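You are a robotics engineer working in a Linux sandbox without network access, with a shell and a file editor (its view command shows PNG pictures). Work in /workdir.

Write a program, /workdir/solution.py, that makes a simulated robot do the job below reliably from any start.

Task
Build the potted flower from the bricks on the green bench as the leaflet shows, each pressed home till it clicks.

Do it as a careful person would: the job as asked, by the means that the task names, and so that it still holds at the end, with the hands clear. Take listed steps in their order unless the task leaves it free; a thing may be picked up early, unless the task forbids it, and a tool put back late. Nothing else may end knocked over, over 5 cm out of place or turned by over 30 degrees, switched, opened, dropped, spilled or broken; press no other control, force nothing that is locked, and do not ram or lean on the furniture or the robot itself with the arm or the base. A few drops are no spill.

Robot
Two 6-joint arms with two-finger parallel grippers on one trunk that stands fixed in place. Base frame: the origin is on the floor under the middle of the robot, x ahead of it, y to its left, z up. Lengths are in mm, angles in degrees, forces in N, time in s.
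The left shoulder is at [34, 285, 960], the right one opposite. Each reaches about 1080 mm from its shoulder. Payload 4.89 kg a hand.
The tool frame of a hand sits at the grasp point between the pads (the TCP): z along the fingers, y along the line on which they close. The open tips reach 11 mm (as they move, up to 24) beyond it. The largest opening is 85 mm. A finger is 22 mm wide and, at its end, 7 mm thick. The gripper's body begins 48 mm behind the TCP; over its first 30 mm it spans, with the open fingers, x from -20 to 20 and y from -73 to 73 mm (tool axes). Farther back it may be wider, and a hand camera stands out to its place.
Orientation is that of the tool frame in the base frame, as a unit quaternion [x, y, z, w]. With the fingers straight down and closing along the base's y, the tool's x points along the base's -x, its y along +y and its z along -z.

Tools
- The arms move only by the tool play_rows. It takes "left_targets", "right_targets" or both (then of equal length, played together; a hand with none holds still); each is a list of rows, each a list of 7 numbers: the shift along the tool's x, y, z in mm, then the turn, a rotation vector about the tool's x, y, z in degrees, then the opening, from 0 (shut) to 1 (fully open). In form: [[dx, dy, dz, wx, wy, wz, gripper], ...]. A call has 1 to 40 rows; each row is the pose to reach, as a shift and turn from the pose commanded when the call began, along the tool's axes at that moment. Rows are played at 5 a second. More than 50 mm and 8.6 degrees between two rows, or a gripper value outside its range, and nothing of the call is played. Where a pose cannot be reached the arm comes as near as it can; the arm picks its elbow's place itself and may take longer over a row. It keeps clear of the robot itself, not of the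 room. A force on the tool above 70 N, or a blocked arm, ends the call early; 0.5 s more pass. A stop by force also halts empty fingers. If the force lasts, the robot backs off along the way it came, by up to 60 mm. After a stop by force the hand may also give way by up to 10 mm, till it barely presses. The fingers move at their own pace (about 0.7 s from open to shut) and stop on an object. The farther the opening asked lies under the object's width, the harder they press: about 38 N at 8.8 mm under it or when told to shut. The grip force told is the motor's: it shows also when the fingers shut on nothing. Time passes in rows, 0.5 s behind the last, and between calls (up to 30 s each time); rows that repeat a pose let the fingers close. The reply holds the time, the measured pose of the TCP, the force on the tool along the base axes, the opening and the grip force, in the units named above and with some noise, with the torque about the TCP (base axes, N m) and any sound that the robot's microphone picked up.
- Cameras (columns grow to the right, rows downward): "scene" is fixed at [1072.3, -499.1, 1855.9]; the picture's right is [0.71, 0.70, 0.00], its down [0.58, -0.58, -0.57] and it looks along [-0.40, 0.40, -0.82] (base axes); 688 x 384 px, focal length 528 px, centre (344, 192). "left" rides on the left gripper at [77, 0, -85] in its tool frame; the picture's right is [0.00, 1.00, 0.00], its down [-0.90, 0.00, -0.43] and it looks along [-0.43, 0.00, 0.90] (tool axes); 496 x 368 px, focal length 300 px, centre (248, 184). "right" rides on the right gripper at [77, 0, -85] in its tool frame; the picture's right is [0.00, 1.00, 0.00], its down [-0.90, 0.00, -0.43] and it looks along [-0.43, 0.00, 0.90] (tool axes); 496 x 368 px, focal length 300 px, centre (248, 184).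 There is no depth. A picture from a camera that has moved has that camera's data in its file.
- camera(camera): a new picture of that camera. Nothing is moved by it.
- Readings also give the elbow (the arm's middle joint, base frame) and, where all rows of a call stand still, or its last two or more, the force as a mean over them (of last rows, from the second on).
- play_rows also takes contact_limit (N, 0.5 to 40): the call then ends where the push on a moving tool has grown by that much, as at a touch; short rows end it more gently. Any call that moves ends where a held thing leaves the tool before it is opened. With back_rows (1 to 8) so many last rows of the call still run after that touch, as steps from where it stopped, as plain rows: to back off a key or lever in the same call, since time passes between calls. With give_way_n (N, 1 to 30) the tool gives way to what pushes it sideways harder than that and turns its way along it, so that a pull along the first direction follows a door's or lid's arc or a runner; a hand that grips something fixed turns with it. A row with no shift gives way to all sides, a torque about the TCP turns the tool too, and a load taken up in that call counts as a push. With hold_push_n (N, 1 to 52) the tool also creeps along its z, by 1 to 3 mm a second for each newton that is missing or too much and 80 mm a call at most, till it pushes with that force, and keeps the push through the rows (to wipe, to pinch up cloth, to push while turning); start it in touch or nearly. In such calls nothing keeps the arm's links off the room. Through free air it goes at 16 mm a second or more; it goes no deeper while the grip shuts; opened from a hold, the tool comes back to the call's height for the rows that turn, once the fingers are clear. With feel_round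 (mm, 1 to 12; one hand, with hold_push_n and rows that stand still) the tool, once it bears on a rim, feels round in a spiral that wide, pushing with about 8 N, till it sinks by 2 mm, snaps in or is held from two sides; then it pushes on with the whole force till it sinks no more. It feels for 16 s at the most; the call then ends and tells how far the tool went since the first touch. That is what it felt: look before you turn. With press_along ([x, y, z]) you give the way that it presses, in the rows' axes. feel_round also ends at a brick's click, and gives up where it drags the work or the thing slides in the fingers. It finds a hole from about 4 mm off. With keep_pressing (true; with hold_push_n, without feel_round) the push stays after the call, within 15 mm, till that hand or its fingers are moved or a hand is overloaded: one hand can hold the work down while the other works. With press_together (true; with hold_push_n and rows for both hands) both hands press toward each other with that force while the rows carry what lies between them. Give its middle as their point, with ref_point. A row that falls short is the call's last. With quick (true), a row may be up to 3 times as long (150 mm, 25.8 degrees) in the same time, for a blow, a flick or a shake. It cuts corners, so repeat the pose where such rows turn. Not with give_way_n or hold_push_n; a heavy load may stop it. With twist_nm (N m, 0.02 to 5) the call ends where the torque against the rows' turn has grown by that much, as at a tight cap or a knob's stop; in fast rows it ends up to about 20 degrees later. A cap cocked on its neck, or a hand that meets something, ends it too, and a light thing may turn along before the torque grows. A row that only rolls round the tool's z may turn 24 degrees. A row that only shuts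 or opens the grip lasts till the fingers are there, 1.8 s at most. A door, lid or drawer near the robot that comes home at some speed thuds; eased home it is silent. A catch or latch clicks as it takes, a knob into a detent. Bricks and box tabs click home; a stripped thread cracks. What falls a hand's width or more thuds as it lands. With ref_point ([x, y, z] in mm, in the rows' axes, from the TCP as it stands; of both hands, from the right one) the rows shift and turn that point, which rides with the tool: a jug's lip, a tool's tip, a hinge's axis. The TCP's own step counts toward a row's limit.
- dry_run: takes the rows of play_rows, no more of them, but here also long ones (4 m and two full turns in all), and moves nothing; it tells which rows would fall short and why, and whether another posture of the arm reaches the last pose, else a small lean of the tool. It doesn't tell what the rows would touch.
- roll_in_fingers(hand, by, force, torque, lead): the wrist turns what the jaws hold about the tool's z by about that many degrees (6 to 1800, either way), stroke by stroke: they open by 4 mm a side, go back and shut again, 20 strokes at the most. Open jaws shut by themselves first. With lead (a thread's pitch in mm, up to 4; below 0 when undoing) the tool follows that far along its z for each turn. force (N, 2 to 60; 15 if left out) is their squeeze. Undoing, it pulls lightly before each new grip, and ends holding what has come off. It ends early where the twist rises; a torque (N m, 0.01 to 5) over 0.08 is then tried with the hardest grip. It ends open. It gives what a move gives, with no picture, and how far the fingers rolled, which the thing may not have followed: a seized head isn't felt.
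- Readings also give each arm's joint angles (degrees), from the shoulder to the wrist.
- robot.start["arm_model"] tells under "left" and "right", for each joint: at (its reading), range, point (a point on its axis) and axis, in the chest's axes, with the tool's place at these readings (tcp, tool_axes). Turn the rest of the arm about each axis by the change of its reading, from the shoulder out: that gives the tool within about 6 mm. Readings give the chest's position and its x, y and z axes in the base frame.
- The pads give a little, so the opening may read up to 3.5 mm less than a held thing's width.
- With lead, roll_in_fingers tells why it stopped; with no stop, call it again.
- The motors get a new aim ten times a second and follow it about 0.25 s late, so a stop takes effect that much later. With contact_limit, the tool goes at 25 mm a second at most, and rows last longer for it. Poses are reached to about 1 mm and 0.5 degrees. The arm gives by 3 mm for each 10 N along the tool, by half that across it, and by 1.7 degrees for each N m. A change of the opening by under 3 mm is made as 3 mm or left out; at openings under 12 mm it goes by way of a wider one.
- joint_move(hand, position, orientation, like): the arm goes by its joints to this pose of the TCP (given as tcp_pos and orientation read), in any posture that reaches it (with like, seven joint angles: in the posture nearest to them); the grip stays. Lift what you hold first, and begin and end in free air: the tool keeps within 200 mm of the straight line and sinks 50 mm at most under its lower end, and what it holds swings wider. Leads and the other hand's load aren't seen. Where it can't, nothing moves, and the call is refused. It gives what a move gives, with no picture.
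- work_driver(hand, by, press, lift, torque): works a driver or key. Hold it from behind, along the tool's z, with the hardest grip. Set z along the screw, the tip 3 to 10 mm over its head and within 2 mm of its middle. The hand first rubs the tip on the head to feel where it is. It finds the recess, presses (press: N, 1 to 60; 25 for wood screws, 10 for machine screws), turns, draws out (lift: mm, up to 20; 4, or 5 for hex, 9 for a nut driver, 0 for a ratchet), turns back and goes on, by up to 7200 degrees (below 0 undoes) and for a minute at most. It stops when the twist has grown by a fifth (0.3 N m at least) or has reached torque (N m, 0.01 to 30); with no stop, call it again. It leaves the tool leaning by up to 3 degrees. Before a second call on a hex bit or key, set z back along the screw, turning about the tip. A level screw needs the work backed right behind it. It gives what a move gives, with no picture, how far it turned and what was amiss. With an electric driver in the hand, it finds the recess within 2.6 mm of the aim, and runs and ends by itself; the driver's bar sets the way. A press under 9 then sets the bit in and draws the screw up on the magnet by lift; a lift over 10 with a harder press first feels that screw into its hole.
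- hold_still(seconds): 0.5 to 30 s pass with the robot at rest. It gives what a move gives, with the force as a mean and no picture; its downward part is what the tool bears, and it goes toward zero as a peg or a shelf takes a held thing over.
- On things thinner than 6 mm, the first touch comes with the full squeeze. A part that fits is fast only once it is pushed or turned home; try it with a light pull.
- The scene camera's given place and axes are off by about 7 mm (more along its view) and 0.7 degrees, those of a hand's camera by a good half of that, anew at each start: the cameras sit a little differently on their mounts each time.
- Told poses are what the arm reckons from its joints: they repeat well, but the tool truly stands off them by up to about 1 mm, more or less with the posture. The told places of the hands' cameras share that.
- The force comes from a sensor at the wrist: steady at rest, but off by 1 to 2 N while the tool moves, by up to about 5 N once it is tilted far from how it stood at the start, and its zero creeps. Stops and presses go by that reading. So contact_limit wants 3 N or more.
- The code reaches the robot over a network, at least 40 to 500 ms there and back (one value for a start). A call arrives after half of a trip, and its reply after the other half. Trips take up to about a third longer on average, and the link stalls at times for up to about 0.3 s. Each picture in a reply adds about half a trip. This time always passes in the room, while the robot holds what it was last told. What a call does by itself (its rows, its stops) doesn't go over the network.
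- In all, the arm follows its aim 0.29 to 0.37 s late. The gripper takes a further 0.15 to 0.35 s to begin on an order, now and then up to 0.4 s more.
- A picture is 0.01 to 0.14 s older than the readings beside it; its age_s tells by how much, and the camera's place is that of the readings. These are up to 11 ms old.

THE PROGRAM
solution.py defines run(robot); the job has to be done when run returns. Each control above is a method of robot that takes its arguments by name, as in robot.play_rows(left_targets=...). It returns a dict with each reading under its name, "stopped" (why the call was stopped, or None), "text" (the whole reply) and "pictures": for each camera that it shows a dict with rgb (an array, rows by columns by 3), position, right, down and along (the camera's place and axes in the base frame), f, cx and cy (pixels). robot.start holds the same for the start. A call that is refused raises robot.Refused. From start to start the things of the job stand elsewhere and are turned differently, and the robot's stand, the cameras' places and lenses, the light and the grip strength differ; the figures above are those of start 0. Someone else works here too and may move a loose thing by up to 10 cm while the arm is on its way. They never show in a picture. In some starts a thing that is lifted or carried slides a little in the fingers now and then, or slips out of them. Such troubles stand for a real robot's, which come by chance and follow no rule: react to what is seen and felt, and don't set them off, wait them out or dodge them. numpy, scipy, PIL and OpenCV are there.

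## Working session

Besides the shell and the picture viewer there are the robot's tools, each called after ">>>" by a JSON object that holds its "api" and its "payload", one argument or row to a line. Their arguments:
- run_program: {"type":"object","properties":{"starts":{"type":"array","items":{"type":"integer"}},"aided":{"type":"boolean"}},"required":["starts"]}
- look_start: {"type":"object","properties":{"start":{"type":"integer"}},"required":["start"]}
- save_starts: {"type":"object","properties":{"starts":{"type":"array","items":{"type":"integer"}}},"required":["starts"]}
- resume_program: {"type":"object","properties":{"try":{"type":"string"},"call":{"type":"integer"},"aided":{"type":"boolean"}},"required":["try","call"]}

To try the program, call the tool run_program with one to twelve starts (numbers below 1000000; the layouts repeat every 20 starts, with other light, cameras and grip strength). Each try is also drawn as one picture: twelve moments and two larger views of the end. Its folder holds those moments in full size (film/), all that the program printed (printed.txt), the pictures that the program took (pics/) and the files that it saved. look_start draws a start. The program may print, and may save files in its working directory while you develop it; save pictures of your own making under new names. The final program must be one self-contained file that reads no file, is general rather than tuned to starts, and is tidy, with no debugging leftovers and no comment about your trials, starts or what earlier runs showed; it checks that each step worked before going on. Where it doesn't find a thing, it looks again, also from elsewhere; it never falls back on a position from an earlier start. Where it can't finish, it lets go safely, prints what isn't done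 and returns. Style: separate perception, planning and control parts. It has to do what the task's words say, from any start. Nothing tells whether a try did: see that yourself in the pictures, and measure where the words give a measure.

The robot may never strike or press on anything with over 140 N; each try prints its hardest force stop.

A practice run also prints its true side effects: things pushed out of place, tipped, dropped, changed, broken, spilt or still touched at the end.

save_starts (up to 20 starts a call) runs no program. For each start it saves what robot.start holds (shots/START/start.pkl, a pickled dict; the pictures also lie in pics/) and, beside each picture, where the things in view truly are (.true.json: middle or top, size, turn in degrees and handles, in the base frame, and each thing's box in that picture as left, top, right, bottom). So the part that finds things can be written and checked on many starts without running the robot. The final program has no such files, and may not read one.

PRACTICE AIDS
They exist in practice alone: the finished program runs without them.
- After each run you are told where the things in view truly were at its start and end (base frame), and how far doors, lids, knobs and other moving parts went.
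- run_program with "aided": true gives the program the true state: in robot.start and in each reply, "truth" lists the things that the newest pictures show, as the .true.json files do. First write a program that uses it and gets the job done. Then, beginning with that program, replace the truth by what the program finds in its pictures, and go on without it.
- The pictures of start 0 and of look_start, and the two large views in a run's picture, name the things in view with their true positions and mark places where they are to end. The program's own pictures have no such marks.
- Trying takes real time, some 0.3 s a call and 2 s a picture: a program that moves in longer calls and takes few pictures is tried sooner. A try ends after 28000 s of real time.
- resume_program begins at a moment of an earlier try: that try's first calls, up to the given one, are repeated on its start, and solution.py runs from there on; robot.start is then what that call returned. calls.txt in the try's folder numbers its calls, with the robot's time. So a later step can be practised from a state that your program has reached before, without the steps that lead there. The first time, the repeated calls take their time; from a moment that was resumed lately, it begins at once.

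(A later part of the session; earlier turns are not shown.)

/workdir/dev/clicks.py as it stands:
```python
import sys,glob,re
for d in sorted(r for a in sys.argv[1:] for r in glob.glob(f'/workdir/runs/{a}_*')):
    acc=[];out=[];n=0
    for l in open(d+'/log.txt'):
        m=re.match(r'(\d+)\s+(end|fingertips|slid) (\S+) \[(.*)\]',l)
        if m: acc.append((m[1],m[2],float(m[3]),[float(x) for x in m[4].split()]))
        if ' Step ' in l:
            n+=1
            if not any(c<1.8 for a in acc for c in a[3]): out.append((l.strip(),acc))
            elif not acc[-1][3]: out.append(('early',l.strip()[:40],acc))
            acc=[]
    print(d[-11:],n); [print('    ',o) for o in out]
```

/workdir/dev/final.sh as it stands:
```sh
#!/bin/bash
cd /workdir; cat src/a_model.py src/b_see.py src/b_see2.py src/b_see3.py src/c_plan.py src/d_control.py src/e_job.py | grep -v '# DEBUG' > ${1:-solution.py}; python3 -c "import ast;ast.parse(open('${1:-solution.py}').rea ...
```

>>> {"api": "run_program", "payload": {
  "starts": [141000,142104,143209,144311,145414,146515,147616,148718,149802,151005,152110,153213]
}}

```text
start 141000: the program ran to its end; ended at 844 s after 403 calls; force stops 0; side effects: none; picture: runs/039_start141000/film.png
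truly, at the start (base frame, mm): blue base plate middle [598.0, -29.0, 745.0], turned 171.0 degrees; orange two-by-four brick middle [569.0, 162.0, 752.0], turned -108.0 degrees; orange two-by-four brick middle [248.0, 155.0, 752.0], turned -85.0 degrees; orange two-by-four brick middle [636.0, 95.0, 752.0], turned 97.0 degrees; orange two-by-four brick middle [468.0, -115.0, 752.0], turned 131.0 degrees; black two-by-four building plate middle [650.0, -147.0, 745.0], turned 79.0 degrees; black two-by-four building plate middle [371.0, -128.0, 745.0], turned -107.0 degrees; green two-by-two brick middle [358.0, -35.0, 752.0], turned 169.0 degrees; green two-by-six building plate middle [320.0, 111.0, 745.0], turned 61.0 degrees; green two-by-two brick middle [485.0, 57.0, 752.0], turned -179.0 degrees; red two-by-four brick middle [739.0, -33.0, 752.0], turned -75.0 degrees; yellow two-by-two brick middle [464.0, 0.0, 752.0], turned -8.0 degrees; red two-by-two brick middle [404.0, 107.0, 752.0], turned 178.0 degrees; red two-by-two brick middle [773.0, 82.0, 752.0], turned -105.0 degrees; red two-by-four brick middle [707.0, 125.0, 752.0], turned 77.0 degrees; white two-by-two building tile middle [783.0, -137.0, 743.0], turned -135.0 degrees
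truly, at the end (base frame, mm): blue base plate middle [597.0, -32.0, 745.0], turned 170.0 degrees; orange two-by-four brick middle [595.0, -47.0, 758.0], turned 170.0 degrees; orange two-by-four brick middle [613.0, -34.0, 777.0], turned 80.0 degrees; orange two-by-four brick middle [600.0, -16.0, 758.0], turned 170.0 degrees; black two-by-four building plate middle [595.0, -47.0, 790.0], turned 170.0 degrees; black two-by-four building plate middle [600.0, -16.0, 790.0], turned -10.0 degrees; green two-by-six building plate middle [597.0, -32.0, 816.0], turned -10.0 degrees; green two-by-two brick middle [598.0, -32.0, 829.0], turned 170.0 degrees; red two-by-four brick middle [598.0, -32.0, 886.0], turned 170.0 degrees; red two-by-two brick middle [629.0, -37.0, 867.0], turned 170.0 degrees; red two-by-four brick middle [598.0, -32.0, 848.0], turned -10.0 degrees; white two-by-two building tile middle [598.0, -32.0, 897.0], turned 170.0 degrees
402 The potted flower is built.
1 notes, 403 calls, 65 pics, cpu 83s, real 1024s, rss 215MB

start 142104: the program ran to its end; ended at 910 s after 418 calls; force stops 0; side effects: none; picture: runs/039_start142104/film.png
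truly, at the start (base frame, mm): blue base plate middle [501.0, 75.0, 745.0], turned 172.0 degrees; orange two-by-four brick middle [534.0, -38.0, 752.0], turned 165.0 degrees; orange two-by-four brick middle [316.0, -181.0, 752.0], turned -178.0 degrees; orange two-by-four brick middle [615.0, -143.0, 752.0], turned -5.0 degrees; orange two-by-four brick middle [333.0, -45.0, 752.0], turned -147.0 degrees; black two-by-four building plate middle [760.0, 84.0, 745.0], turned 151.0 degrees; black two-by-four building plate middle [628.0, 56.0, 745.0], turned 63.0 degrees; green two-by-two brick middle [636.0, -25.0, 752.0], turned 166.0 degrees; green two-by-six building plate middle [376.0, 61.0, 745.0], turned 62.0 degrees; green two-by-two brick middle [435.0, -29.0, 752.0], turned -151.0 degrees; red two-by-four brick middle [742.0, -16.0, 752.0], turned -123.0 degrees; yellow two-by-two brick middle [525.0, -145.0, 752.0], turned 55.0 degrees; red two-by-two brick middle [269.0, -109.0, 752.0], turned 9.0 degrees; red two-by-two brick middle [771.0, 186.0, 752.0], turned -109.0 degrees; red two-by-four brick middle [872.0, -1.0, 752.0], turned -9.0 degrees; white two-by-two building tile middle [880.0, 127.0, 743.0], turned -79.0 degrees
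truly, at the end (base frame, mm): blue base plate middle [500.0, 77.0, 745.0], turned 173.0 degrees; orange two-by-four brick middle [484.0, 79.0, 758.0], turned 83.0 degrees; orange two-by-four brick middle [498.0, 61.0, 777.0], turned -7.0 degrees; orange two-by-four brick middle [516.0, 75.0, 758.0], turned -97.0 degrees; black two-by-four building plate middle [516.0, 75.0, 790.0], turned 83.0 degrees; black two-by-four building plate middle [484.0, 79.0, 790.0], turned 83.0 degrees; green two-by-two brick middle [500.0, 77.0, 829.0], turned 173.0 degrees; green two-by-six building plate middle [500.0, 77.0, 816.0], turned 83.0 degrees; green two-by-two brick middle [500.0, 77.0, 803.0], turned -97.0 degrees; red two-by-four brick middle [500.0, 78.0, 848.0], turned -97.0 degrees; yellow two-by-two brick middle [500.0, 78.0, 867.0], turned 83.0 degrees; red two-by-two brick middle [497.0, 46.0, 867.0], turned -97.0 degrees; red two-by-four brick middle [500.0, 78.0, 886.0], turned 83.0 degrees; white two-by-two building tile middle [501.0, 78.0, 897.0], turned -6.0 degrees
truly, parts that move: kitchen scale tare button slides from 0 (shut) to 2 (open) mm: -0 at the start, -0 to -0 on the way, -0 at the end
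417 The potted flower is built.
1 notes, 418 calls, 67 pics, cpu 76s, real 1046s, rss 215MB

start 143209: the program ran to its end; ended at 822 s after 403 calls; force stops 0; side effects: none; picture: runs/039_start143209/film.png
truly, at the start (base frame, mm): blue base plate middle [484.0, -6.0, 745.0], turned 92.0 degrees; orange two-by-four brick middle [771.0, 136.0, 752.0], turned 179.0 degrees; orange two-by-four brick middle [341.0, 200.0, 752.0], turned -31.0 degrees; orange two-by-four brick middle [767.0, 41.0, 752.0], turned 89.0 degrees; orange two-by-four brick middle [371.0, -22.0, 752.0], turned 167.0 degrees; black two-by-four building plate middle [677.0, 93.0, 745.0], turned -61.0 degrees; black two-by-four building plate middle [692.0, 4.0, 745.0], turned -14.0 degrees; green two-by-two brick middle [457.0, 105.0, 752.0], turned -121.0 degrees; green two-by-six building plate middle [357.0, 122.0, 745.0], turned -7.0 degrees; green two-by-two brick middle [788.0, -105.0, 752.0], turned 144.0 degrees; red two-by-four brick middle [864.0, -39.0, 752.0], turned -147.0 degrees; yellow two-by-two brick middle [660.0, -75.0, 752.0], turned -96.0 degrees; red two-by-two brick middle [292.0, -1.0, 752.0], turned -56.0 degrees; red two-by-two brick middle [540.0, 106.0, 752.0], turned 121.0 degrees; red two-by-four brick middle [887.0, 160.0, 752.0], turned -52.0 degrees; white two-by-two building tile middle [597.0, -107.0, 743.0], turned 74.0 degrees
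truly, at the end (base frame, mm): blue base plate middle [484.0, -6.0, 745.0], turned 90.0 degrees; orange two-by-four brick middle [484.0, -22.0, 758.0], turned 180.0 degrees; orange two-by-four brick middle [501.0, -6.0, 777.0], turned -90.0 degrees; orange two-by-four brick middle [469.0, -6.0, 777.0], turned 90.0 degrees; orange two-by-four brick middle [485.0, 10.0, 758.0], turned 180.0 degrees; black two-by-four building plate middle [485.0, -22.0, 790.0], turned 0.0 degrees; black two-by-four building plate middle [485.0, 10.0, 790.0], turned 0.0 degrees; green two-by-six building plate middle [485.0, -6.0, 816.0], turned 0.0 degrees; green two-by-two brick middle [485.0, -6.0, 829.0], turned 180.0 degrees; red two-by-four brick middle [485.0, -6.0, 848.0], turned 180.0 degrees; red two-by-two brick middle [517.0, -6.0, 867.0], turned -90.0 degrees; red two-by-two brick middle [453.0, -6.0, 867.0], turned 90.0 degrees; red two-by-four brick middle [485.0, -6.0, 886.0], turned 0.0 degrees; white two-by-two building tile middle [485.0, -6.0, 897.0], turned 0.0 degrees
402 The potted flower is built.
1 notes, 403 calls, 62 pics, cpu 81s, real 997s, rss 213MB

start 144311: the program ran to its end; ended at 812 s after 385 calls; force stops 0; side effects: none; picture: runs/039_start144311/film.png
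truly, at the start (base frame, mm): blue base plate middle [550.0, -438.0, 745.0], turned 37.0 degrees; orange two-by-four brick middle [680.0, -434.0, 752.0], turned 47.0 degrees; orange two-by-four brick middle [390.0, -439.0, 752.0], turned -102.0 degrees; orange two-by-four brick middle [901.0, -613.0, 752.0], turned 152.0 degrees; orange two-by-four brick middle [521.0, -97.0, 752.0], turned 14.0 degrees; black two-by-four building plate middle [766.0, -768.0, 745.0], turned 134.0 degrees; black two-by-four building plate middle [585.0, -297.0, 745.0], turned -56.0 degrees; green two-by-two brick middle [369.0, -349.0, 752.0], turned 136.0 degrees; green two-by-six building plate middle [469.0, -221.0, 745.0], turned -19.0 degrees; green two-by-two brick middle [674.0, -295.0, 752.0], turned -98.0 degrees; red two-by-four brick middle [446.0, -376.0, 752.0], turned 111.0 degrees; yellow two-by-two brick middle [502.0, -309.0, 752.0], turned -46.0 degrees; red two-by-two brick middle [377.0, -239.0, 752.0], turned -27.0 degrees; red two-by-two brick middle [798.0, -447.0, 752.0], turned -138.0 degrees; red two-by-four brick middle [737.0, -559.0, 752.0], turned -17.0 degrees; white two-by-two building tile middle [648.0, -367.0, 743.0], turned -58.0 degrees
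truly, at the end (base frame, mm): blue base plate middle [548.0, -438.0, 745.0], turned 38.0 degrees; orange two-by-four brick middle [561.0, -428.0, 777.0], turned 128.0 degrees; orange two-by-four brick middle [538.0, -425.0, 758.0], turned -142.0 degrees; orange two-by-four brick middle [558.0, -450.0, 758.0], turned -142.0 degrees; orange two-by-four brick middle [536.0, -448.0, 777.0], turned -52.0 degrees; black two-by-four building plate middle [538.0, -425.0, 790.0], turned 38.0 degrees; black two-by-four building plate middle [558.0, -450.0, 790.0], turned -142.0 degrees; green two-by-two brick middle [548.0, -438.0, 829.0], turned 128.0 degrees; green two-by-six building plate middle [548.0, -438.0, 816.0], turned 38.0 degrees; green two-by-two brick middle [548.0, -438.0, 803.0], turned -52.0 degrees; red two-by-four brick middle [549.0, -438.0, 886.0], turned -142.0 degrees; yellow two-by-two brick middle [549.0, -438.0, 867.0], turned -52.0 degrees; red two-by-two brick middle [524.0, -457.0, 867.0], turned -52.0 degrees; red two-by-two brick middle [574.0, -418.0, 867.0], turned -142.0 degrees; red two-by-four brick middle [549.0, -438.0, 848.0], turned 38.0 degrees; white two-by-two building tile middle [549.0, -438.0, 897.0], turned 128.0 degrees
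384 The potted flower is built.
1 notes, 385 calls, 65 pics, cpu 88s, real 997s, rss 215MB

start 145414: the program ran to its end; ended at 1006 s after 483 calls; force stops 0; side effects: none; picture: runs/039_start145414/film.png
truly, at the start (base frame, mm): blue base plate middle [566.0, -82.0, 745.0], turned 93.0 degrees; orange two-by-four brick middle [882.0, 76.0, 752.0], turned -176.0 degrees; orange two-by-four brick middle [412.0, -132.0, 752.0], turned 141.0 degrees; orange two-by-four brick middle [735.0, -199.0, 752.0], turned 14.0 degrees; orange two-by-four brick middle [504.0, -206.0, 752.0], turned 158.0 degrees; black two-by-four building plate middle [776.0, -76.0, 745.0], turned -17.0 degrees; black two-by-four building plate middle [316.0, -69.0, 745.0], turned 114.0 degrees; green two-by-two brick middle [341.0, -195.0, 752.0], turned 114.0 degrees; green two-by-six building plate middle [404.0, 14.0, 745.0], turned 4.0 degrees; green two-by-two brick middle [531.0, 49.0, 752.0], turned -64.0 degrees; red two-by-four brick middle [889.0, -103.0, 752.0], turned 103.0 degrees; yellow two-by-two brick middle [595.0, 39.0, 752.0], turned 5.0 degrees; red two-by-two brick middle [331.0, 81.0, 752.0], turned -106.0 degrees; red two-by-two brick middle [688.0, -62.0, 752.0], turned 54.0 degrees; red two-by-four brick middle [700.0, 39.0, 752.0], turned 111.0 degrees; white two-by-two building tile middle [838.0, -190.0, 743.0], turned -104.0 degrees
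truly, at the end (base frame, mm): blue base plate middle [571.0, -83.0, 745.0], turned 93.0 degrees; orange two-by-four brick middle [555.0, -84.0, 777.0], turned -87.0 degrees; orange two-by-four brick middle [570.0, -67.0, 758.0], turned -177.0 degrees; orange two-by-four brick middle [572.0, -99.0, 758.0], turned 3.0 degrees; orange two-by-four brick middle [587.0, -82.0, 777.0], turned 93.0 degrees; black two-by-four building plate middle [570.0, -67.0, 790.0], turned 3.0 degrees; black two-by-four building plate middle [572.0, -99.0, 790.0], turned -177.0 degrees; green two-by-two brick middle [571.0, -83.0, 803.0], turned 93.0 degrees; green two-by-six building plate middle [571.0, -83.0, 816.0], turned 3.0 degrees; green two-by-two brick middle [571.0, -83.0, 829.0], turned -87.0 degrees; red two-by-four brick middle [572.0, -83.0, 886.0], turned 3.0 degrees; yellow two-by-two brick middle [571.0, -83.0, 867.0], turned 3.0 degrees; red two-by-two brick middle [539.0, -85.0, 867.0], turned -177.0 degrees; red two-by-two brick middle [603.0, -82.0, 867.0], turned 3.0 degrees; red two-by-four brick middle [571.0, -83.0, 848.0], turned 3.0 degrees; white two-by-two building tile middle [572.0, -83.0, 897.0], turned -87.0 degrees
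430 Trouble: the right arm was stopped in row 8 (right hand): the held thing left the tool.
431 The red 2x4 brick has slipped out of the fingers.
482 The potted flower is built.
3 notes, 483 calls, 68 pics, cpu 108s, real 1259s, rss 213MB

start 146515: the program ran to its end; ended at 964 s after 499 calls; force stops 0; side effects: none; picture: runs/039_start146515/film.png
truly, at the start (base frame, mm): blue base plate middle [604.0, -36.0, 745.0], turned 163.0 degrees; orange two-by-four brick middle [719.0, -208.0, 752.0], turned 10.0 degrees; orange two-by-four brick middle [434.0, -77.0, 752.0], turned 142.0 degrees; orange two-by-four brick middle [620.0, -189.0, 752.0], turned 133.0 degrees; orange two-by-four brick middle [328.0, -125.0, 752.0], turned 161.0 degrees; black two-by-four building plate middle [746.0, -48.0, 745.0], turned -22.0 degrees; black two-by-four building plate middle [537.0, -186.0, 745.0], turned 7.0 degrees; green two-by-two brick middle [460.0, 9.0, 752.0], turned -138.0 degrees; green two-by-six building plate middle [318.0, -3.0, 745.0], turned 71.0 degrees; green two-by-two brick middle [887.0, -164.0, 752.0], turned -142.0 degrees; red two-by-four brick middle [968.0, -130.0, 752.0], turned -45.0 degrees; yellow two-by-two brick middle [385.0, 27.0, 752.0], turned -178.0 degrees; red two-by-two brick middle [532.0, 73.0, 752.0], turned -146.0 degrees; red two-by-two brick middle [793.0, 105.0, 752.0], turned 130.0 degrees; red two-by-four brick middle [890.0, -15.0, 752.0], turned 100.0 degrees; white two-by-two building tile middle [758.0, -147.0, 743.0], turned -174.0 degrees
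truly, at the end (base frame, mm): blue base plate middle [608.0, -35.0, 745.0], turned 163.0 degrees; orange two-by-four brick middle [623.0, -39.0, 758.0], turned 73.0 degrees; orange two-by-four brick middle [593.0, -30.0, 758.0], turned 73.0 degrees; orange two-by-four brick middle [613.0, -20.0, 777.0], turned 163.0 degrees; orange two-by-four brick middle [603.0, -50.0, 777.0], turned 163.0 degrees; black two-by-four building plate middle [623.0, -39.0, 790.0], turned -107.0 degrees; black two-by-four building plate middle [593.0, -30.0, 790.0], turned -107.0 degrees; green two-by-two brick middle [608.0, -35.0, 803.0], turned -107.0 degrees; green two-by-six building plate middle [608.0, -35.0, 816.0], turned 73.0 degrees; green two-by-two brick middle [608.0, -35.0, 829.0], turned -106.0 degrees; red two-by-four brick middle [608.0, -35.0, 848.0], turned 74.0 degrees; yellow two-by-two brick middle [608.0, -35.0, 867.0], turned 163.0 degrees; red two-by-two brick middle [617.0, -4.0, 867.0], turned -106.0 degrees; red two-by-two brick middle [599.0, -65.0, 867.0], turned 164.0 degrees; red two-by-four brick middle [609.0, -35.0, 886.0], turned 74.0 degrees; white two-by-two building tile middle [609.0, -35.0, 897.0], turned -106.0 degrees
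498 The potted flower is built.
1 notes, 499 calls, 82 pics, cpu 93s, real 1143s, rss 213MB

start 147616: the program ran to its end; ended at 962 s after 494 calls; force stops 0; side effects: none; picture: runs/039_start147616/film.png
truly, at the start (base frame, mm): blue base plate middle [651.0, -64.0, 745.0], turned -65.0 degrees; orange two-by-four brick middle [619.0, 163.0, 752.0], turned 139.0 degrees; orange two-by-four brick middle [338.0, -46.0, 752.0], turned -154.0 degrees; orange two-by-four brick middle [938.0, -84.0, 752.0], turned -16.0 degrees; orange two-by-four brick middle [462.0, -24.0, 752.0], turned 57.0 degrees; black two-by-four building plate middle [536.0, 116.0, 745.0], turned 115.0 degrees; black two-by-four building plate middle [452.0, -122.0, 745.0], turned -129.0 degrees; green two-by-two brick middle [297.0, -125.0, 752.0], turned 67.0 degrees; green two-by-six building plate middle [323.0, 218.0, 745.0], turned 138.0 degrees; green two-by-two brick middle [613.0, 38.0, 752.0], turned -114.0 degrees; red two-by-four brick middle [815.0, -141.0, 752.0], turned 76.0 degrees; yellow two-by-two brick middle [404.0, 149.0, 752.0], turned -14.0 degrees; red two-by-two brick middle [349.0, 91.0, 752.0], turned -67.0 degrees; red two-by-two brick middle [753.0, -9.0, 752.0], turned 107.0 degrees; red two-by-four brick middle [772.0, 140.0, 752.0], turned 8.0 degrees; white two-by-two building tile middle [849.0, 110.0, 743.0], turned 1.0 degrees
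truly, at the end (base frame, mm): blue base plate middle [652.0, -68.0, 745.0], turned -68.0 degrees; orange two-by-four brick middle [646.0, -53.0, 758.0], turned -158.0 degrees; orange two-by-four brick middle [658.0, -82.0, 758.0], turned -158.0 degrees; orange two-by-four brick middle [637.0, -74.0, 777.0], turned -68.0 degrees; orange two-by-four brick middle [667.0, -62.0, 777.0], turned 112.0 degrees; black two-by-four building plate middle [658.0, -82.0, 790.0], turned -158.0 degrees; black two-by-four building plate middle [646.0, -53.0, 790.0], turned -158.0 degrees; green two-by-two brick middle [652.0, -68.0, 803.0], turned 22.0 degrees; green two-by-six building plate middle [652.0, -68.0, 816.0], turned 22.0 degrees; green two-by-two brick middle [652.0, -68.0, 829.0], turned -158.0 degrees; red two-by-four brick middle [653.0, -67.0, 886.0], turned 22.0 degrees; yellow two-by-two brick middle [653.0, -67.0, 867.0], turned -68.0 degrees; red two-by-two brick middle [623.0, -80.0, 867.0], turned -68.0 degrees; red two-by-two brick middle [682.0, -55.0, 867.0], turned 22.0 degrees; red two-by-four brick middle [653.0, -68.0, 848.0], turned 22.0 degrees; white two-by-two building tile middle [653.0, -67.0, 897.0], turned 22.0 degrees
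492 The potted flower is built.
1 notes, 494 calls, 88 pics, cpu 110s, real 1161s, rss 216MB

start 148718: the program ran to its end; ended at 846 s after 427 calls; force stops 0; side effects: none; picture: runs/039_start148718/film.png
truly, at the start (base frame, mm): blue base plate middle [676.0, -34.0, 745.0], turned 77.0 degrees; orange two-by-four brick middle [995.0, -62.0, 752.0], turned 111.0 degrees; orange two-by-four brick middle [387.0, -172.0, 752.0], turned -22.0 degrees; orange two-by-four brick middle [632.0, -158.0, 752.0], turned -9.0 degrees; orange two-by-four brick middle [355.0, 37.0, 752.0], turned -156.0 degrees; black two-by-four building plate middle [903.0, -25.0, 745.0], turned -105.0 degrees; black two-by-four building plate middle [555.0, -5.0, 745.0], turned 30.0 degrees; green two-by-two brick middle [553.0, -192.0, 752.0], turned -132.0 degrees; green two-by-six building plate middle [376.0, -80.0, 745.0], turned -175.0 degrees; green two-by-two brick middle [769.0, -177.0, 752.0], turned 175.0 degrees; red two-by-four brick middle [919.0, -154.0, 752.0], turned 21.0 degrees; yellow two-by-two brick middle [630.0, 114.0, 752.0], turned 57.0 degrees; red two-by-two brick middle [464.0, -100.0, 752.0], turned 17.0 degrees; red two-by-two brick middle [567.0, -98.0, 752.0], turned 11.0 degrees; red two-by-four brick middle [804.0, 35.0, 752.0], turned -135.0 degrees; white two-by-two building tile middle [785.0, -100.0, 743.0], turned -157.0 degrees
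truly, at the end (base frame, mm): blue base plate middle [673.0, -38.0, 745.0], turned 78.0 degrees; orange two-by-four brick middle [677.0, -22.0, 758.0], turned 168.0 degrees; orange two-by-four brick middle [689.0, -41.0, 777.0], turned -102.0 degrees; orange two-by-four brick middle [670.0, -54.0, 758.0], turned 168.0 degrees; black two-by-four building plate middle [670.0, -54.0, 790.0], turned -12.0 degrees; black two-by-four building plate middle [677.0, -22.0, 790.0], turned -12.0 degrees; green two-by-six building plate middle [673.0, -38.0, 816.0], turned 168.0 degrees; green two-by-two brick middle [673.0, -38.0, 829.0], turned 168.0 degrees; red two-by-four brick middle [673.0, -38.0, 848.0], turned -12.0 degrees; yellow two-by-two brick middle [673.0, -38.0, 867.0], turned 78.0 degrees; red two-by-two brick middle [705.0, -45.0, 867.0], turned -12.0 degrees; red two-by-two brick middle [642.0, -31.0, 867.0], turned -12.0 degrees; red two-by-four brick middle [673.0, -38.0, 886.0], turned -12.0 degrees; white two-by-two building tile middle [673.0, -38.0, 897.0], turned 168.0 degrees
425 The potted flower is built.
1 notes, 427 calls, 67 pics, cpu 83s, real 1027s, rss 212MB

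start 149802: the program ran to its end; ended at 1077 s after 503 calls; force stops 0; side effects: none; picture: runs/039_start149802/film.png
truly, at the start (base frame, mm): blue base plate middle [627.0, 77.0, 745.0], turned -82.0 degrees; orange two-by-four brick middle [953.0, 219.0, 752.0], turned 71.0 degrees; orange two-by-four brick middle [421.0, -34.0, 752.0], turned -176.0 degrees; orange two-by-four brick middle [786.0, 39.0, 752.0], turned -49.0 degrees; orange two-by-four brick middle [779.0, -55.0, 752.0], turned -38.0 degrees; black two-by-four building plate middle [779.0, 217.0, 745.0], turned 73.0 degrees; black two-by-four building plate middle [588.0, 205.0, 745.0], turned -114.0 degrees; green two-by-two brick middle [519.0, 242.0, 752.0], turned -75.0 degrees; green two-by-six building plate middle [537.0, -12.0, 745.0], turned -93.0 degrees; green two-by-two brick middle [974.0, 134.0, 752.0], turned 12.0 degrees; red two-by-four brick middle [888.0, 68.0, 752.0], turned 166.0 degrees; yellow two-by-two brick middle [742.0, 129.0, 752.0], turned 111.0 degrees; red two-by-two brick middle [440.0, 112.0, 752.0], turned -73.0 degrees; red two-by-two brick middle [702.0, 212.0, 752.0], turned -30.0 degrees; red two-by-four brick middle [1050.0, -38.0, 752.0], turned -159.0 degrees; white two-by-two building tile middle [908.0, 128.0, 743.0], turned -86.0 degrees
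truly, at the end (base frame, mm): blue base plate middle [628.0, 76.0, 745.0], turned -82.0 degrees; orange two-by-four brick middle [612.0, 74.0, 777.0], turned 98.0 degrees; orange two-by-four brick middle [630.0, 60.0, 758.0], turned -172.0 degrees; orange two-by-four brick middle [626.0, 92.0, 758.0], turned 8.0 degrees; orange two-by-four brick middle [644.0, 78.0, 777.0], turned -82.0 degrees; black two-by-four building plate middle [630.0, 60.0, 790.0], turned -172.0 degrees; black two-by-four building plate middle [626.0, 92.0, 790.0], turned 8.0 degrees; green two-by-two brick middle [628.0, 76.0, 829.0], turned -82.0 degrees; green two-by-six building plate middle [628.0, 76.0, 816.0], turned -172.0 degrees; green two-by-two brick middle [628.0, 76.0, 803.0], turned 8.0 degrees; red two-by-four brick middle [628.0, 76.0, 886.0], turned -172.0 degrees; yellow two-by-two brick middle [628.0, 76.0, 867.0], turned 98.0 degrees; red two-by-two brick middle [660.0, 80.0, 867.0], turned -83.0 degrees; red two-by-two brick middle [597.0, 72.0, 867.0], turned -82.0 degrees; red two-by-four brick middle [628.0, 76.0, 848.0], turned -172.0 degrees; white two-by-two building tile middle [628.0, 76.0, 897.0], turned -83.0 degrees
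134 Trouble: the fingers did not close on the orange 2x4 brick.
502 The potted flower is built.
2 notes, 503 calls, 89 pics, cpu 109s, real 1265s, rss 211MB

start 151005: the program ran to its end; ended at 1048 s after 505 calls; force stops 0; side effects: none; picture: runs/039_start151005/film.png
truly, at the start (base frame, mm): blue base plate middle [643.0, -93.0, 745.0], turned 73.0 degrees; orange two-by-four brick middle [641.0, 204.0, 752.0], turned 7.0 degrees; orange two-by-four brick middle [572.0, 20.0, 752.0], turned 40.0 degrees; orange two-by-four brick middle [858.0, -97.0, 752.0], turned 86.0 degrees; orange two-by-four brick middle [527.0, 207.0, 752.0], turned 1.0 degrees; black two-by-four building plate middle [762.0, -99.0, 745.0], turned -110.0 degrees; black two-by-four building plate middle [412.0, 148.0, 745.0], turned 51.0 degrees; green two-by-two brick middle [794.0, 111.0, 752.0], turned 21.0 degrees; green two-by-six building plate middle [616.0, 133.0, 745.0], turned -14.0 degrees; green two-by-two brick middle [951.0, -99.0, 752.0], turned 110.0 degrees; red two-by-four brick middle [855.0, -14.0, 752.0], turned 177.0 degrees; yellow two-by-two brick middle [483.0, 55.0, 752.0], turned -82.0 degrees; red two-by-two brick middle [408.0, 15.0, 752.0], turned 121.0 degrees; red two-by-two brick middle [723.0, 68.0, 752.0], turned -21.0 degrees; red two-by-four brick middle [918.0, 126.0, 752.0], turned 102.0 degrees; white two-by-two building tile middle [1003.0, 63.0, 743.0], turned 138.0 degrees
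truly, at the end (base frame, mm): blue base plate middle [646.0, -93.0, 745.0], turned 73.0 degrees; orange two-by-four brick middle [631.0, -89.0, 777.0], turned 73.0 degrees; orange two-by-four brick middle [642.0, -109.0, 758.0], turned -17.0 degrees; orange two-by-four brick middle [651.0, -78.0, 758.0], turned 163.0 degrees; orange two-by-four brick middle [662.0, -98.0, 777.0], turned -107.0 degrees; black two-by-four building plate middle [642.0, -109.0, 790.0], turned -17.0 degrees; black two-by-four building plate middle [651.0, -78.0, 790.0], turned -17.0 degrees; green two-by-two brick middle [647.0, -94.0, 829.0], turned -17.0 degrees; green two-by-six building plate middle [647.0, -93.0, 816.0], turned -17.0 degrees; red two-by-four brick middle [647.0, -94.0, 848.0], turned 163.0 degrees; red two-by-two brick middle [677.0, -103.0, 867.0], turned -107.0 degrees; red two-by-four brick middle [647.0, -94.0, 886.0], turned 163.0 degrees; white two-by-two building tile middle [647.0, -93.0, 897.0], turned 163.0 degrees
504 The potted flower is built.
1 notes, 505 calls, 72 pics, cpu 93s, real 1199s, rss 212MB

start 152110: the program ran to its end; ended at 1144 s after 520 calls; force stops 0; side effects: none; picture: runs/039_start152110/film.png
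truly, at the start (base frame, mm): blue base plate middle [612.0, 130.0, 745.0], turned -1.0 degrees; orange two-by-four brick middle [856.0, -91.0, 752.0], turned -110.0 degrees; orange two-by-four brick middle [450.0, -69.0, 752.0], turned 90.0 degrees; orange two-by-four brick middle [913.0, 170.0, 752.0], turned -178.0 degrees; orange two-by-four brick middle [441.0, 143.0, 752.0], turned -78.0 degrees; black two-by-four building plate middle [734.0, -109.0, 745.0], turned -180.0 degrees; black two-by-four building plate middle [510.0, 54.0, 745.0], turned -102.0 degrees; green two-by-two brick middle [736.0, -42.0, 752.0], turned -152.0 degrees; green two-by-six building plate middle [597.0, -59.0, 745.0], turned 128.0 degrees; green two-by-two brick middle [1006.0, 4.0, 752.0], turned 148.0 degrees; red two-by-four brick middle [712.0, 60.0, 752.0], turned 137.0 degrees; yellow two-by-two brick middle [504.0, 142.0, 752.0], turned -18.0 degrees; red two-by-two brick middle [512.0, -37.0, 752.0], turned -112.0 degrees; red two-by-two brick middle [671.0, -7.0, 752.0], turned 88.0 degrees; red two-by-four brick middle [1001.0, -129.0, 752.0], turned -22.0 degrees; white two-by-two building tile middle [842.0, 148.0, 743.0], turned -178.0 degrees
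truly, at the end (base frame, mm): blue base plate middle [613.0, 127.0, 745.0], turned -3.0 degrees; orange two-by-four brick middle [614.0, 143.0, 777.0], turned -3.0 degrees; orange two-by-four brick middle [597.0, 128.0, 758.0], turned 87.0 degrees; orange two-by-four brick middle [629.0, 127.0, 758.0], turned -93.0 degrees; orange two-by-four brick middle [612.0, 111.0, 777.0], turned 177.0 degrees; black two-by-four building plate middle [629.0, 126.0, 790.0], turned -93.0 degrees; green two-by-two brick middle [613.0, 127.0, 803.0], turned 177.0 degrees; green two-by-six building plate middle [613.0, 127.0, 816.0], turned -93.0 degrees; green two-by-two brick middle [613.0, 127.0, 829.0], turned 177.0 degrees; red two-by-four brick middle [614.0, 128.0, 886.0], turned 87.0 degrees; yellow two-by-two brick middle [613.0, 128.0, 867.0], turned -3.0 degrees; red two-by-two brick middle [612.0, 96.0, 867.0], turned -93.0 degrees; red two-by-two brick middle [615.0, 160.0, 867.0], turned 177.0 degrees; red two-by-four brick middle [613.0, 128.0, 848.0], turned 87.0 degrees; white two-by-two building tile middle [614.0, 128.0, 897.0], turned -93.0 degrees
519 The potted flower is built.
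1 notes, 520 calls, 88 pics, cpu 98s, real 1350s, rss 216MB

start 153213: the program ran to its end; ended at 867 s after 448 calls; force stops 0; side effects: none; picture: runs/039_start153213/film.png
truly, at the start (base frame, mm): blue base plate middle [775.0, -49.0, 745.0], turned 12.0 degrees; orange two-by-four brick middle [836.0, 85.0, 752.0], turned 157.0 degrees; orange two-by-four brick middle [625.0, -168.0, 752.0], turned 20.0 degrees; orange two-by-four brick middle [837.0, -164.0, 752.0], turned -12.0 degrees; orange two-by-four brick middle [433.0, 149.0, 752.0], turned 82.0 degrees; black two-by-four building plate middle [1030.0, -165.0, 745.0], turned -161.0 degrees; black two-by-four building plate middle [585.0, -88.0, 745.0], turned 83.0 degrees; green two-by-two brick middle [649.0, 93.0, 752.0], turned 4.0 degrees; green two-by-six building plate middle [556.0, 71.0, 745.0], turned -52.0 degrees; green two-by-two brick middle [713.0, -152.0, 752.0], turned -28.0 degrees; red two-by-four brick middle [975.0, 121.0, 752.0], turned 178.0 degrees; yellow two-by-two brick middle [518.0, -204.0, 752.0], turned 100.0 degrees; red two-by-two brick middle [482.0, -123.0, 752.0], turned -40.0 degrees; red two-by-two brick middle [657.0, -8.0, 752.0], turned -42.0 degrees; red two-by-four brick middle [940.0, 33.0, 752.0], turned -175.0 degrees; white two-by-two building tile middle [709.0, 99.0, 743.0], turned 127.0 degrees
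truly, at the end (base frame, mm): blue base plate middle [777.0, -50.0, 745.0], turned 15.0 degrees; orange two-by-four brick middle [773.0, -34.0, 758.0], turned -165.0 degrees; orange two-by-four brick middle [781.0, -65.0, 758.0], turned 15.0 degrees; orange two-by-four brick middle [793.0, -46.0, 777.0], turned -75.0 degrees; orange two-by-four brick middle [762.0, -54.0, 777.0], turned 105.0 degrees; black two-by-four building plate middle [781.0, -65.0, 790.0], turned -165.0 degrees; green two-by-two brick middle [777.0, -50.0, 803.0], turned 15.0 degrees; green two-by-six building plate middle [777.0, -50.0, 816.0], turned -165.0 degrees; green two-by-two brick middle [777.0, -50.0, 829.0], turned -75.0 degrees; red two-by-four brick middle [778.0, -50.0, 848.0], turned -165.0 degrees; yellow two-by-two brick middle [778.0, -50.0, 867.0], turned 105.0 degrees; red two-by-two brick middle [809.0, -42.0, 867.0], turned -76.0 degrees; red two-by-two brick middle [747.0, -58.0, 867.0], turned -75.0 degrees; red two-by-four brick middle [778.0, -50.0, 886.0], turned -166.0 degrees; white two-by-two building tile middle [778.0, -50.0, 897.0], turned 105.0 degrees
446 The potted flower is built.
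1 notes, 448 calls, 73 pics, cpu 95s, real 1079s, rss 211MB
```

```bash
cd /workdir; python3 dev/clicks.py 038 039 | cut -c1-260; grep -l "LEANT\|!!!\|CRASH" runs/03[89]_*/log.txt; grep -h "Trouble\|slipped\|Prying" runs/03[89]_*/log.txt | cut -d' ' -f2- | sort | uniq -c; grep -h "leaflet" runs/03[89]_*/log.txt | awk '{print $(NF-1),$NF}' | sort | head -8
```

```text
start121002 15
start122105 15
     ('early', '243 Step 4: the black 2x4 plate is press', [('211', 'slid', -4.9, [-5.4]), ('222', 'fingertips', -0.1, []), ('230', 'fingertips', -0.2, []), ('238', 'fingertips', -0.3, [])])
start123210 15
start124313 15
     ('early', '270 Step 3: the orange 2x4 brick is pres', [('240', 'slid', -12.0, [-9.8]), ('251', 'fingertips', 0.2, []), ('259', 'fingertips', 0.2, []), ('267', 'fingertips', 0.1, [])])
     ('early', '321 Step 4: the black 2x4 plate is press', [('291', 'slid', -8.6, [-0.4]), ('302', 'fingertips', 0.1, []), ('310', 'fingertips', -0.1, []), ('318', 'fingertips', -0.2, [])])
start125401 15
start126519 15
start127612 15
start128707 15
start129808 15
start131017 15
start132103 15
     ('415 Step 10: the red 2x4 brick is pressed home.', [('384', 'end', 4.3, [4.2]), ('389', 'end', 4.2, [4.2]), ('404', 'fingertips', 0.2, []), ('412', 'fingertips', 0.2, [])])
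start133206 15
     ('early', '262 Step 4: the black 2x4 plate is press', [('232', 'slid', -7.9, [0.1]), ('243', 'fingertips', 0.2, []), ('251', 'fingertips', -0.1, []), ('259', 'fingertips', 0.1, [])])
start141000 15
     ('early', '218 Step 4: the black 2x4 plate is press', [('188', 'slid', -5.2, [-0.2]), ('199', 'fingertips', 0.1, []), ('207', 'fingertips', -0.0, []), ('215', 'fingertips', 0.1, [])])
start142104 15
     ('early', '212 Step 4: the black 2x4 plate is press', [('182', 'slid', -6.8, [-6.8]), ('193', 'fingertips', 0.4, []), ('201', 'fingertips', 0.0, []), ('209', 'fingertips', 0.2, [])])
start143209 15
start144311 15
start145414 15
     ('early', '167 Step 3: the orange 2x4 brick is pres', [('137', 'slid', -11.6, [-0.0]), ('148', 'fingertips', -0.0, []), ('156', 'fingertips', -0.3, []), ('164', 'fingertips', 0.2, [])])
     ('early', '220 Step 4: the black 2x4 plate is press', [('190', 'slid', -7.0, [-0.8]), ('201', 'fingertips', 0.2, []), ('209', 'fingertips', 0.2, []), ('217', 'fingertips', 0.1, [])])
start146515 15
     ('early', '206 Step 3: the orange 2x4 brick is pres', [('176', 'slid', -7.6, [-6.5]), ('187', 'fingertips', -0.1, []), ('195', 'fingertips', -0.1, []), ('203', 'fingertips', 0.0, [])])
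     ('early', '257 Step 4: the black 2x4 plate is press', [('227', 'slid', -8.0, [-7.9]), ('238', 'fingertips', -0.0, []), ('246', 'fingertips', 0.0, []), ('254', 'fingertips', -0.0, [])])
     ('early', '313 Step 4: the black 2x4 plate is press', [('283', 'slid', -8.2, [-0.3]), ('294', 'fingertips', 0.4, []), ('302', 'fingertips', -0.0, []), ('310', 'fingertips', -0.0, [])])
start147616 15
start148718 15
start149802 15
start151005 15
     ('early', '208 Step 3: the orange 2x4 brick is pres', [('178', 'slid', -8.0, [-8.2]), ('189', 'fingertips', 0.0, []), ('197', 'fingertips', 0.0, []), ('205', 'fingertips', 0.0, [])])
     ('early', '262 Step 4: the black 2x4 plate is press', [('232', 'slid', -6.6, [-6.9]), ('243', 'fingertips', -0.1, []), ('251', 'fingertips', 0.1, []), ('259', 'fingertips', 0.1, [])])
     ('early', '315 Step 4: the black 2x4 plate is press', [('285', 'slid', -6.9, [-7.1]), ('296', 'fingertips', -0.1, []), ('304', 'fingertips', -0.3, []), ('312', 'fingertips', -0.1, [])])
start152110 15
     ('early', '265 Step 4: the black 2x4 plate is press', [('235', 'slid', -7.8, [-7.9]), ('246', 'fingertips', 0.2, []), ('254', 'fingertips', -0.0, []), ('262', 'fingertips', -0.0, [])])
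start153213 15
      2 The orange 2x4 brick has slipped out of the fingers.
      2 The red 2x4 brick has slipped out of the fingers.
      1 Trouble: the fingers did not close on the orange 2x4 brick.
      1 Trouble: the fingers did not close on the white 2x2 tile.
      2 Trouble: the right arm was stopped in row 5 (right hand): the held thing left the tool.
      1 Trouble: the right arm was stopped in row 6 (right hand): the held thing left the tool.
      1 Trouble: the right arm was stopped in row 8 (right hand): the held thing left the tool.
0.45 True
0.5 True
0.5 True
0.52 True
0.53 True
0.54 True
0.54 True
0.54 True
```

```bash
cd /workdir; dev/final.sh; sed -n '/^# Perception/,/^def align/p' solution.py
```

```text
2550 solution.py
# Perception
# ======================================================================================================

LABELS = {name: number for number, name in
          enumerate(("other", "bench", "grey", "white", "black", "red", "orange", "yellow", "green", "blue"))}
BENCH_COLOUR = np.float32([120, 150, 128])
PATTERN_TRUST, EDGE_ERROR = 0.5, 1.5
FINE_REACHES = (4, 3, 2, 1.5, 1.2, 1.2)
ON_BENCH, ANY_HEIGHT, LEANING = (10, 10, 0.3, 0.05, 0.05, 10), (10, 10, 8, 0.5, 0.5, 10), (1, 1, 1, 0.7, 0.7, 0.5)


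def sample(image, pixels):
    """The image, interpolated at an array (rows x columns x 2) of pixel places."""
    return cv2.remap(image, np.float32(pixels - 0.5), None, cv2.INTER_LINEAR, borderMode=cv2.BORDER_REPLICATE)


def told_camera(picture):
    camera = pose(picture["position"])
    camera[:3, :3] = Rotation.from_matrix(np.c_[picture["right"], picture["down"], picture["along"]]).as_matrix()
    return camera


class View:
    """One picture with its camera. `fix` is how the camera truly sits against its told place, if that is known.

    For a hand's camera, `mount` is its told place in the tool frame and `opening` that of the fingers.
    """

    def __init__(self, picture, fix=None, opening=None, mount=USUAL_MOUNT):
        self.picture, self.opening, self.mount, self.told = picture, opening, mount, told_camera(picture)
        self.fix, self.spread, self.doubt = (np.eye(4), ANY_HEIGHT, 6.0) if fix is None else (fix, ON_BENCH, 1.5)
        self.focal, self.centre = picture["f"], np.array([picture["cx"], picture["cy"]])
        self.rgb = np.float32(picture["rgb"])
        self.size = np.array(self.rgb.shape[1::-1])

    @property
    def camera(self):
        return self.told @ self.fix

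    @property
    def tool(self):
        return self.told @ inverse(self.mount)

    def pinhole(self, local):
        return self.focal * local[..., :2] / np.maximum(local[..., 2:], 1.0) + self.centre

    def project(self, points):
        return self.pinhole(carry(inverse(self.camera), points))

    def scale_at(self, point):
        """Pixels for each millimetre."""
        return self.focal / max(carry(inverse(self.camera), point)[2], 1.0)

    def blur_at(self, point):
        """How many millimetres of a level top one pixel spans there; one at the least."""
        sight = self.camera[:3, 3] - point
        return max(1.0, sight @ sight / max(sight[2], 1.0) / self.focal)

    def on_level(self, pixels, height):
        """Where the rays through these pixels meet a level plane."""
        flat = (np.asarray(pixels, float) - self.centre) / self.focal
        rays = np.concatenate([flat, np.ones_like(flat[..., :1])], -1) @ self.camera[:3, :3].T
        return self.camera[:3, 3] + rays * ((self.camera[2, 3] - height) / np.maximum(-rays[..., 2:], 1e-3))

    def look_up(self, image, pixels):
        at = np.clip(pixels, 0, self.size - 1).astype(np.int32)
        return image[at[..., 1], at[..., 0]]

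    def cover(self, solids):
        """A mask of where convex solids show, each given by its corners."""
        mask = np.zeros(self.rgb.shape[:2], np.uint8)
        for corners in solids:
            if carry(inverse(self.camera), corners)[:, 2].max() > 10:
                hull = cv2.convexHull(np.int32(np.clip(self.project(corners) - 0.5, -1e4, 1e4) * 8))
                cv2.fillConvexPoly(mask, hull, 1, shift=3)
        return mask > 0

    def silhouette(self, parts):
        return self.cover(carry(part.pose, solid) for part in parts for solid in solid_model(part.kind))

    @cached_property
    def open_field(self):
        """A mask of the pixels that are neither on the border nor behind the hand's own fingers."""
        mask = np.zeros(self.rgb.shape[:2], np.uint8)
        mask[3:-3, 3:-3] = 1
        if self.opening is not None:
            balls = np.vstack(hand_balls(round(self.opening)))
            local = carry(inverse(self.mount @ self.fix), balls[:, :3])
            for middle, radius in zip(local, balls[:, 3]):
                if middle[2] > 2 * radius:
                    spot = tuple(int(value) for value in self.pinhole(middle))
                    cv2.circle(mask, spot, int(self.focal * (1.25 * radius + self.doubt) / middle[2]), 0, -1)
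        return mask > 0

    @cached_property
    def smooth(self):
        return cv2.GaussianBlur(self.rgb, (0, 0), 0.7)

    @cached_property
    def labels(self):
        """A colour name for each pixel, judged against the bench round it to cancel light and colour cast."""
        image = cv2.GaussianBlur(self.rgb, (0, 0), 1.0)
        hue, saturation, value = cv2.split(cv2.cvtColor(image / 255, cv2.COLOR_RGB2HSV))
        bench = (hue > 70) & (hue < 190) & (saturation > 0.08) & (saturation < 0.42) & (value > 0.2)
        usual = np.median(image[bench], 0) if bench.sum() > 500 else BENCH_COLOUR
        for _ in range(2):
            weighted = np.dstack([image, np.ones_like(hue)]) * bench[..., None]
            local = cv2.GaussianBlur(cv2.resize(weighted, None, fx=0.125, fy=0.125, interpolation=cv2.INTER_AREA),
                                     (0, 0), 4)
            local = cv2.resize((local[..., :3] + 0.02 * usual) / (local[..., 3:] + 0.02), tuple(self.size))
            hue, saturation, value = cv2.split(cv2.cvtColor(image / local * BENCH_COLOUR / 150, cv2.COLOR_RGB2HSV))
            bench = (hue > 95) & (hue < 175) & (saturation > 0.115) & (saturation < 0.36) & (value > 0.4)
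        hue = (hue + 40) % 360 - 40
        pale = saturation < 0.115
        tests = {"bench": bench,
                 "white": (saturation < 0.2) & (value > 1.15),
                 "black": ((saturation < 0.38) & (value < 0.45)) | (pale & (value < 0.7)),
                 "grey": pale,
                 "red": (hue < 11) & (saturation > 0.2),
                 "orange": (hue < 34) & (saturation > 0.25),
                 "yellow": (hue > 34) & (hue < 65) & (saturation > 0.3),
                 "green": (hue > 105) & (hue < 165) & (saturation > 0.36),
                 "blue": (hue > 200) & (hue < 255)}
        return np.select(list(tests.values()), [LABELS[name] for name in tests]).astype(np.uint8)

    def shows(self, *colours):
        return np.any([self.labels == LABELS[colour] for colour in colours], 0) & self.open_field

    @cached_property
    def slopes(self):
        return [cv2.Sobel(self.smooth, cv2.CV_32F, 1 - axis, axis, scale=0.125) for axis in (0, 1)]

    @cached_property
    def noise(self):
        """The colour slope (levels for each pixel) that grain alone makes."""
        return max(0.8, float(np.median(np.linalg.norm(self.slopes[0][::3, ::3], axis=2))))

    @cached_property
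    def grain(self):
        """Edge directions as complex numbers of doubled angle: size 1 on a clear edge, 0 on plain ground."""
        x, y = self.slopes
        xx, yy, xy = (cv2.GaussianBlur((a * b).sum(2), (0, 0), 0.8) for a, b in ((x, x), (y, y), (x, y)))
        return np.complex64((xx - yy + 2j * xy) / (xx + yy + (4 * self.noise) ** 2) * self.open_field)

    def blind_to(self, balls):
        """The same view without what these balls (x, y, z, radius) may hide."""
        rays = np.float32(np.dstack([(np.indices(self.size).T - self.centre) / self.focal, np.ones(self.size[::-1])]))
        rays /= np.linalg.norm(rays, axis=2, keepdims=True)
        rest = copy(self)
        rest.open_field = self.open_field.copy()
        for middle, radius in zip(np.float32(carry(inverse(self.camera), balls[:, :3])), balls[:, 3]):
            rest.open_field &= rays @ middle < np.sqrt(max(middle @ middle - radius ** 2, 0))
        return rest

    def beyond(self, parts):
        """The same view, blind along the edges that these parts account for."""
        points, directions, _ = visible_edges(self, parts)
        strokes = self.project(points[:, None] + directions[:, None] * [[-1.2], [1.2]]) - 0.5
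        lines = cv2.polylines(np.zeros(self.rgb.shape[:2], np.uint8), np.int32(strokes * 8), False, 1, 2, shift=3)
        grain, rest = self.grain, copy(self)
        rest.open_field, rest.grain = self.open_field & (lines == 0), grain * (lines == 0)
        return rest


@lru_cache(maxsize=None)
def solid_model(kind):
    """The corners of a part's body and of each of its studs."""
    angles = np.arange(8) * np.pi / 4
    stud = np.array([(STUD_RADII[0] * np.cos(a), STUD_RADII[0] * np.sin(a), z)
                     for a in angles for z in (kind.height, kind.top)])
    return [(CORNERS + (0, 0, 1)) * kind.size / 2] + [stud + (x, y, 0) for x, y in kind.studs]


def rim_points(kind, inset):
    """Points round the underside, so far in from its edge, each with the direction of that edge."""
    half, axes = kind.size / 2 - inset, np.eye(3)
    return np.array([(t * (half[along] - 2) * axes[along] + side * half[1 - along] * axes[1 - along], axes[along])
                     for along in (0, 1) for side in (-1, 1) for t in np.linspace(-1, 1, int(half[along] / 2))])


@lru_cache(maxsize=None)
def edge_model(kind):
    """Points on a part's edges, each as five rows: place, direction, the two faces' normals, the faces' widths.

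    The last number marks the fine pattern: the studs on top, the tubes and the rim underneath.
    """
    rows, size, axes = [], kind.size - (2 * BEVEL, 2 * BEVEL, 0), np.eye(3)
    for along, first, second in ((0, 1, 2), (1, 0, 2), (2, 0, 1)):
        for a, b in ((-1, -1), (-1, 1), (1, -1), (1, 1)):
            corner = (a * axes[first] + b * axes[second] + axes[2]) * size / 2
            for t in np.linspace(-1, 1, int(size[along] / 2.2)) * (size[along] / 2 - 1.5):
                rows.append((corner + t * axes[along], axes[along], a * axes[first], b * axes[second],
                             (size[second], size[first], 0)))
    for middles, radii, z, face in ((kind.studs, STUD_RADII, kind.top, axes[2]), (kind.tubes, TUBE_RADII, 0, -axes[2])):
        for x, y in middles:
            for step in range(20):
                radius, c, s = radii[step % 2], np.cos(step * np.pi / 10), np.sin(step * np.pi / 10)
                rows.append(((x + radius * c, y + radius * s, z), (-s, c, 0), face, face, (99, 99, 1)))
    rows += [(*row, -axes[2], -axes[2], (99, 99, 1)) for row in rim_points(kind, WALL)]
    return np.array(rows, float)


def hidden_by(part, eye, points):
    """Which of the points the part's body or studs hide from the eye."""
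    to_part = inverse(part.pose)
    start = carry(to_part, points)
    way = carry(to_part, eye) - start
    way[np.abs(way) < 1e-9] = 1e-9
    half = part.kind.size / 2 - (BEVEL, BEVEL, 0) - 0.05
    low, high = ((0, 0, part.kind.height / 2) + np.array([-half, half])[:, None] - start) / way
    enter, leave = np.minimum(low, high).max(1), np.maximum(low, high).min(1)
    hidden = (enter < leave) & (leave > 0)
    if part.kind.studded:
        for level in part.kind.height + STUD_HEIGHT * np.array([0.0, 0.33, 0.66, 0.98]):
            t = (level - start[:, 2]) / way[:, 2]
            spot = start[:, :2] + t[:, None] * way[:, :2]
            hidden |= ((t > -1e-6) & (np.abs(spot) < half[:2]).all(1)
                       & (np.linalg.norm(spot % PITCH - PITCH / 2, axis=1) < STUD_RADII[0] + 0.3))
    return hidden


def unhidden(view, points, parts):
    eye = view.camera[:3, 3]
    seen = np.ones(len(points), bool)
    for part in parts:
        seen[seen] = ~hidden_by(part, eye, points[seen])
    return seen


def visible_edges(view, parts, others=()):
    """The edge points of the parts that face the camera unhidden: places, directions, whether in the pattern."""
    eye, found = view.camera[:3, 3], []
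    for part in parts:
        model = edge_model(part.kind)
        sight = carry(inverse(part.pose), eye) - model[:, 0]
        facing = np.einsum("nkj,nj->nk", model[:, 2:4], sight) / np.sum(sight ** 2, 1, keepdims=True)
        breadth = facing * model[:, 4, :2] * view.focal
        model = model[(breadth.max(1) > 0) & ((breadth.min(1) <= 0) | (breadth.min(1) > 3))]
        found.append(np.c_[carry(part.pose, model[:, 0]), model[:, 1] @ part.pose[:3, :3].T, model[:, 4, 2]])
    found = np.vstack(found)
    found = found[unhidden(view, found[:, :3], [*parts, *others])]
    return found[:, :3], found[:, 3:6], found[:, 6] > 0


def visible_faces(view, parts, others=()):
    """Points spread over the parts' unhidden faces, with the colour label that each should show."""
    eye, points, labels = view.camera[:3, 3], [], []
    for part in parts:
        half = part.kind.size / 2
        ticks = [np.linspace(-1, 1, max(1, round(h / 4))) * (h - 4) if h > 5 else np.zeros(1) for h in half]
        for axis in range(3):
            side = np.sign((carry(inverse(part.pose), eye) - (0, 0, half[2]))[axis])
            if axis == 2 or half[2] > 5:
                grid = np.meshgrid(*[[side * half[i]] if i == axis else ticks[i] for i in range(3)])
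                face = np.stack(grid, -1).reshape(-1, 3) + (0, 0, half[2] + 0.1 * (axis == 2))
                face = rim_points(part.kind, WALL / 2)[:, 0] if axis == 2 and side < 0 else face
                points.append(carry(part.pose, face))
                labels.append(np.full(len(face), LABELS[part.kind.colour]))
    points, labels = np.vstack(points), np.concatenate(labels)
    seen = unhidden(view, points, [*parts, *others])
    return points[seen], labels[seen]


def image_normals(view, points, directions):
    pixels = view.project(points)
    along = view.project(points + 0.1 * directions) - pixels
    along /= np.maximum(np.linalg.norm(along, axis=1, keepdims=True), 1e-9)
    return pixels, along[:, ::-1] * (1, -1)


def nearest_edges(view, pixels, normals, reach):
    """Along each normal: the offset of the most likely picture edge, and how clear it is (0 to 1)."""
    steps = np.arange(-np.ceil(reach + 1), np.ceil(reach + 1) + 0.1, 0.5)
    line = pixels[:, None] + steps[None, :, None] * normals[:, None]
    along = (normals[:, ::-1] * (1, -1))[:, None]
    profile = sum(sample(view.smooth, line + aside * along) for aside in (-0.8, 0, 0.8)) / 3
    slope = np.linalg.norm(profile[:, 2:] - profile[:, :-2], axis=2)
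    before, at, after = slope[:, :-2], slope[:, 1:-1], slope[:, 2:]
    peak = (at >= before) & (at > after)
    offsets = steps[2:-2] + 0.25 * (before - after) / np.minimum(before - 2 * at + after, -1e-6)
    merit = peak * np.sqrt(at) * np.exp(-np.minimum((offsets / reach) ** 2, 50))
    best = (np.arange(len(pixels)), merit.argmax(1))
    clear = at[best] ** 2 / (at[best] ** 2 + (5 * view.noise) ** 2)
    return np.where(peak[best], offsets[best], 0), clear * peak[best]


def align(sights, spread, reaches=FINE_REACHES):
```

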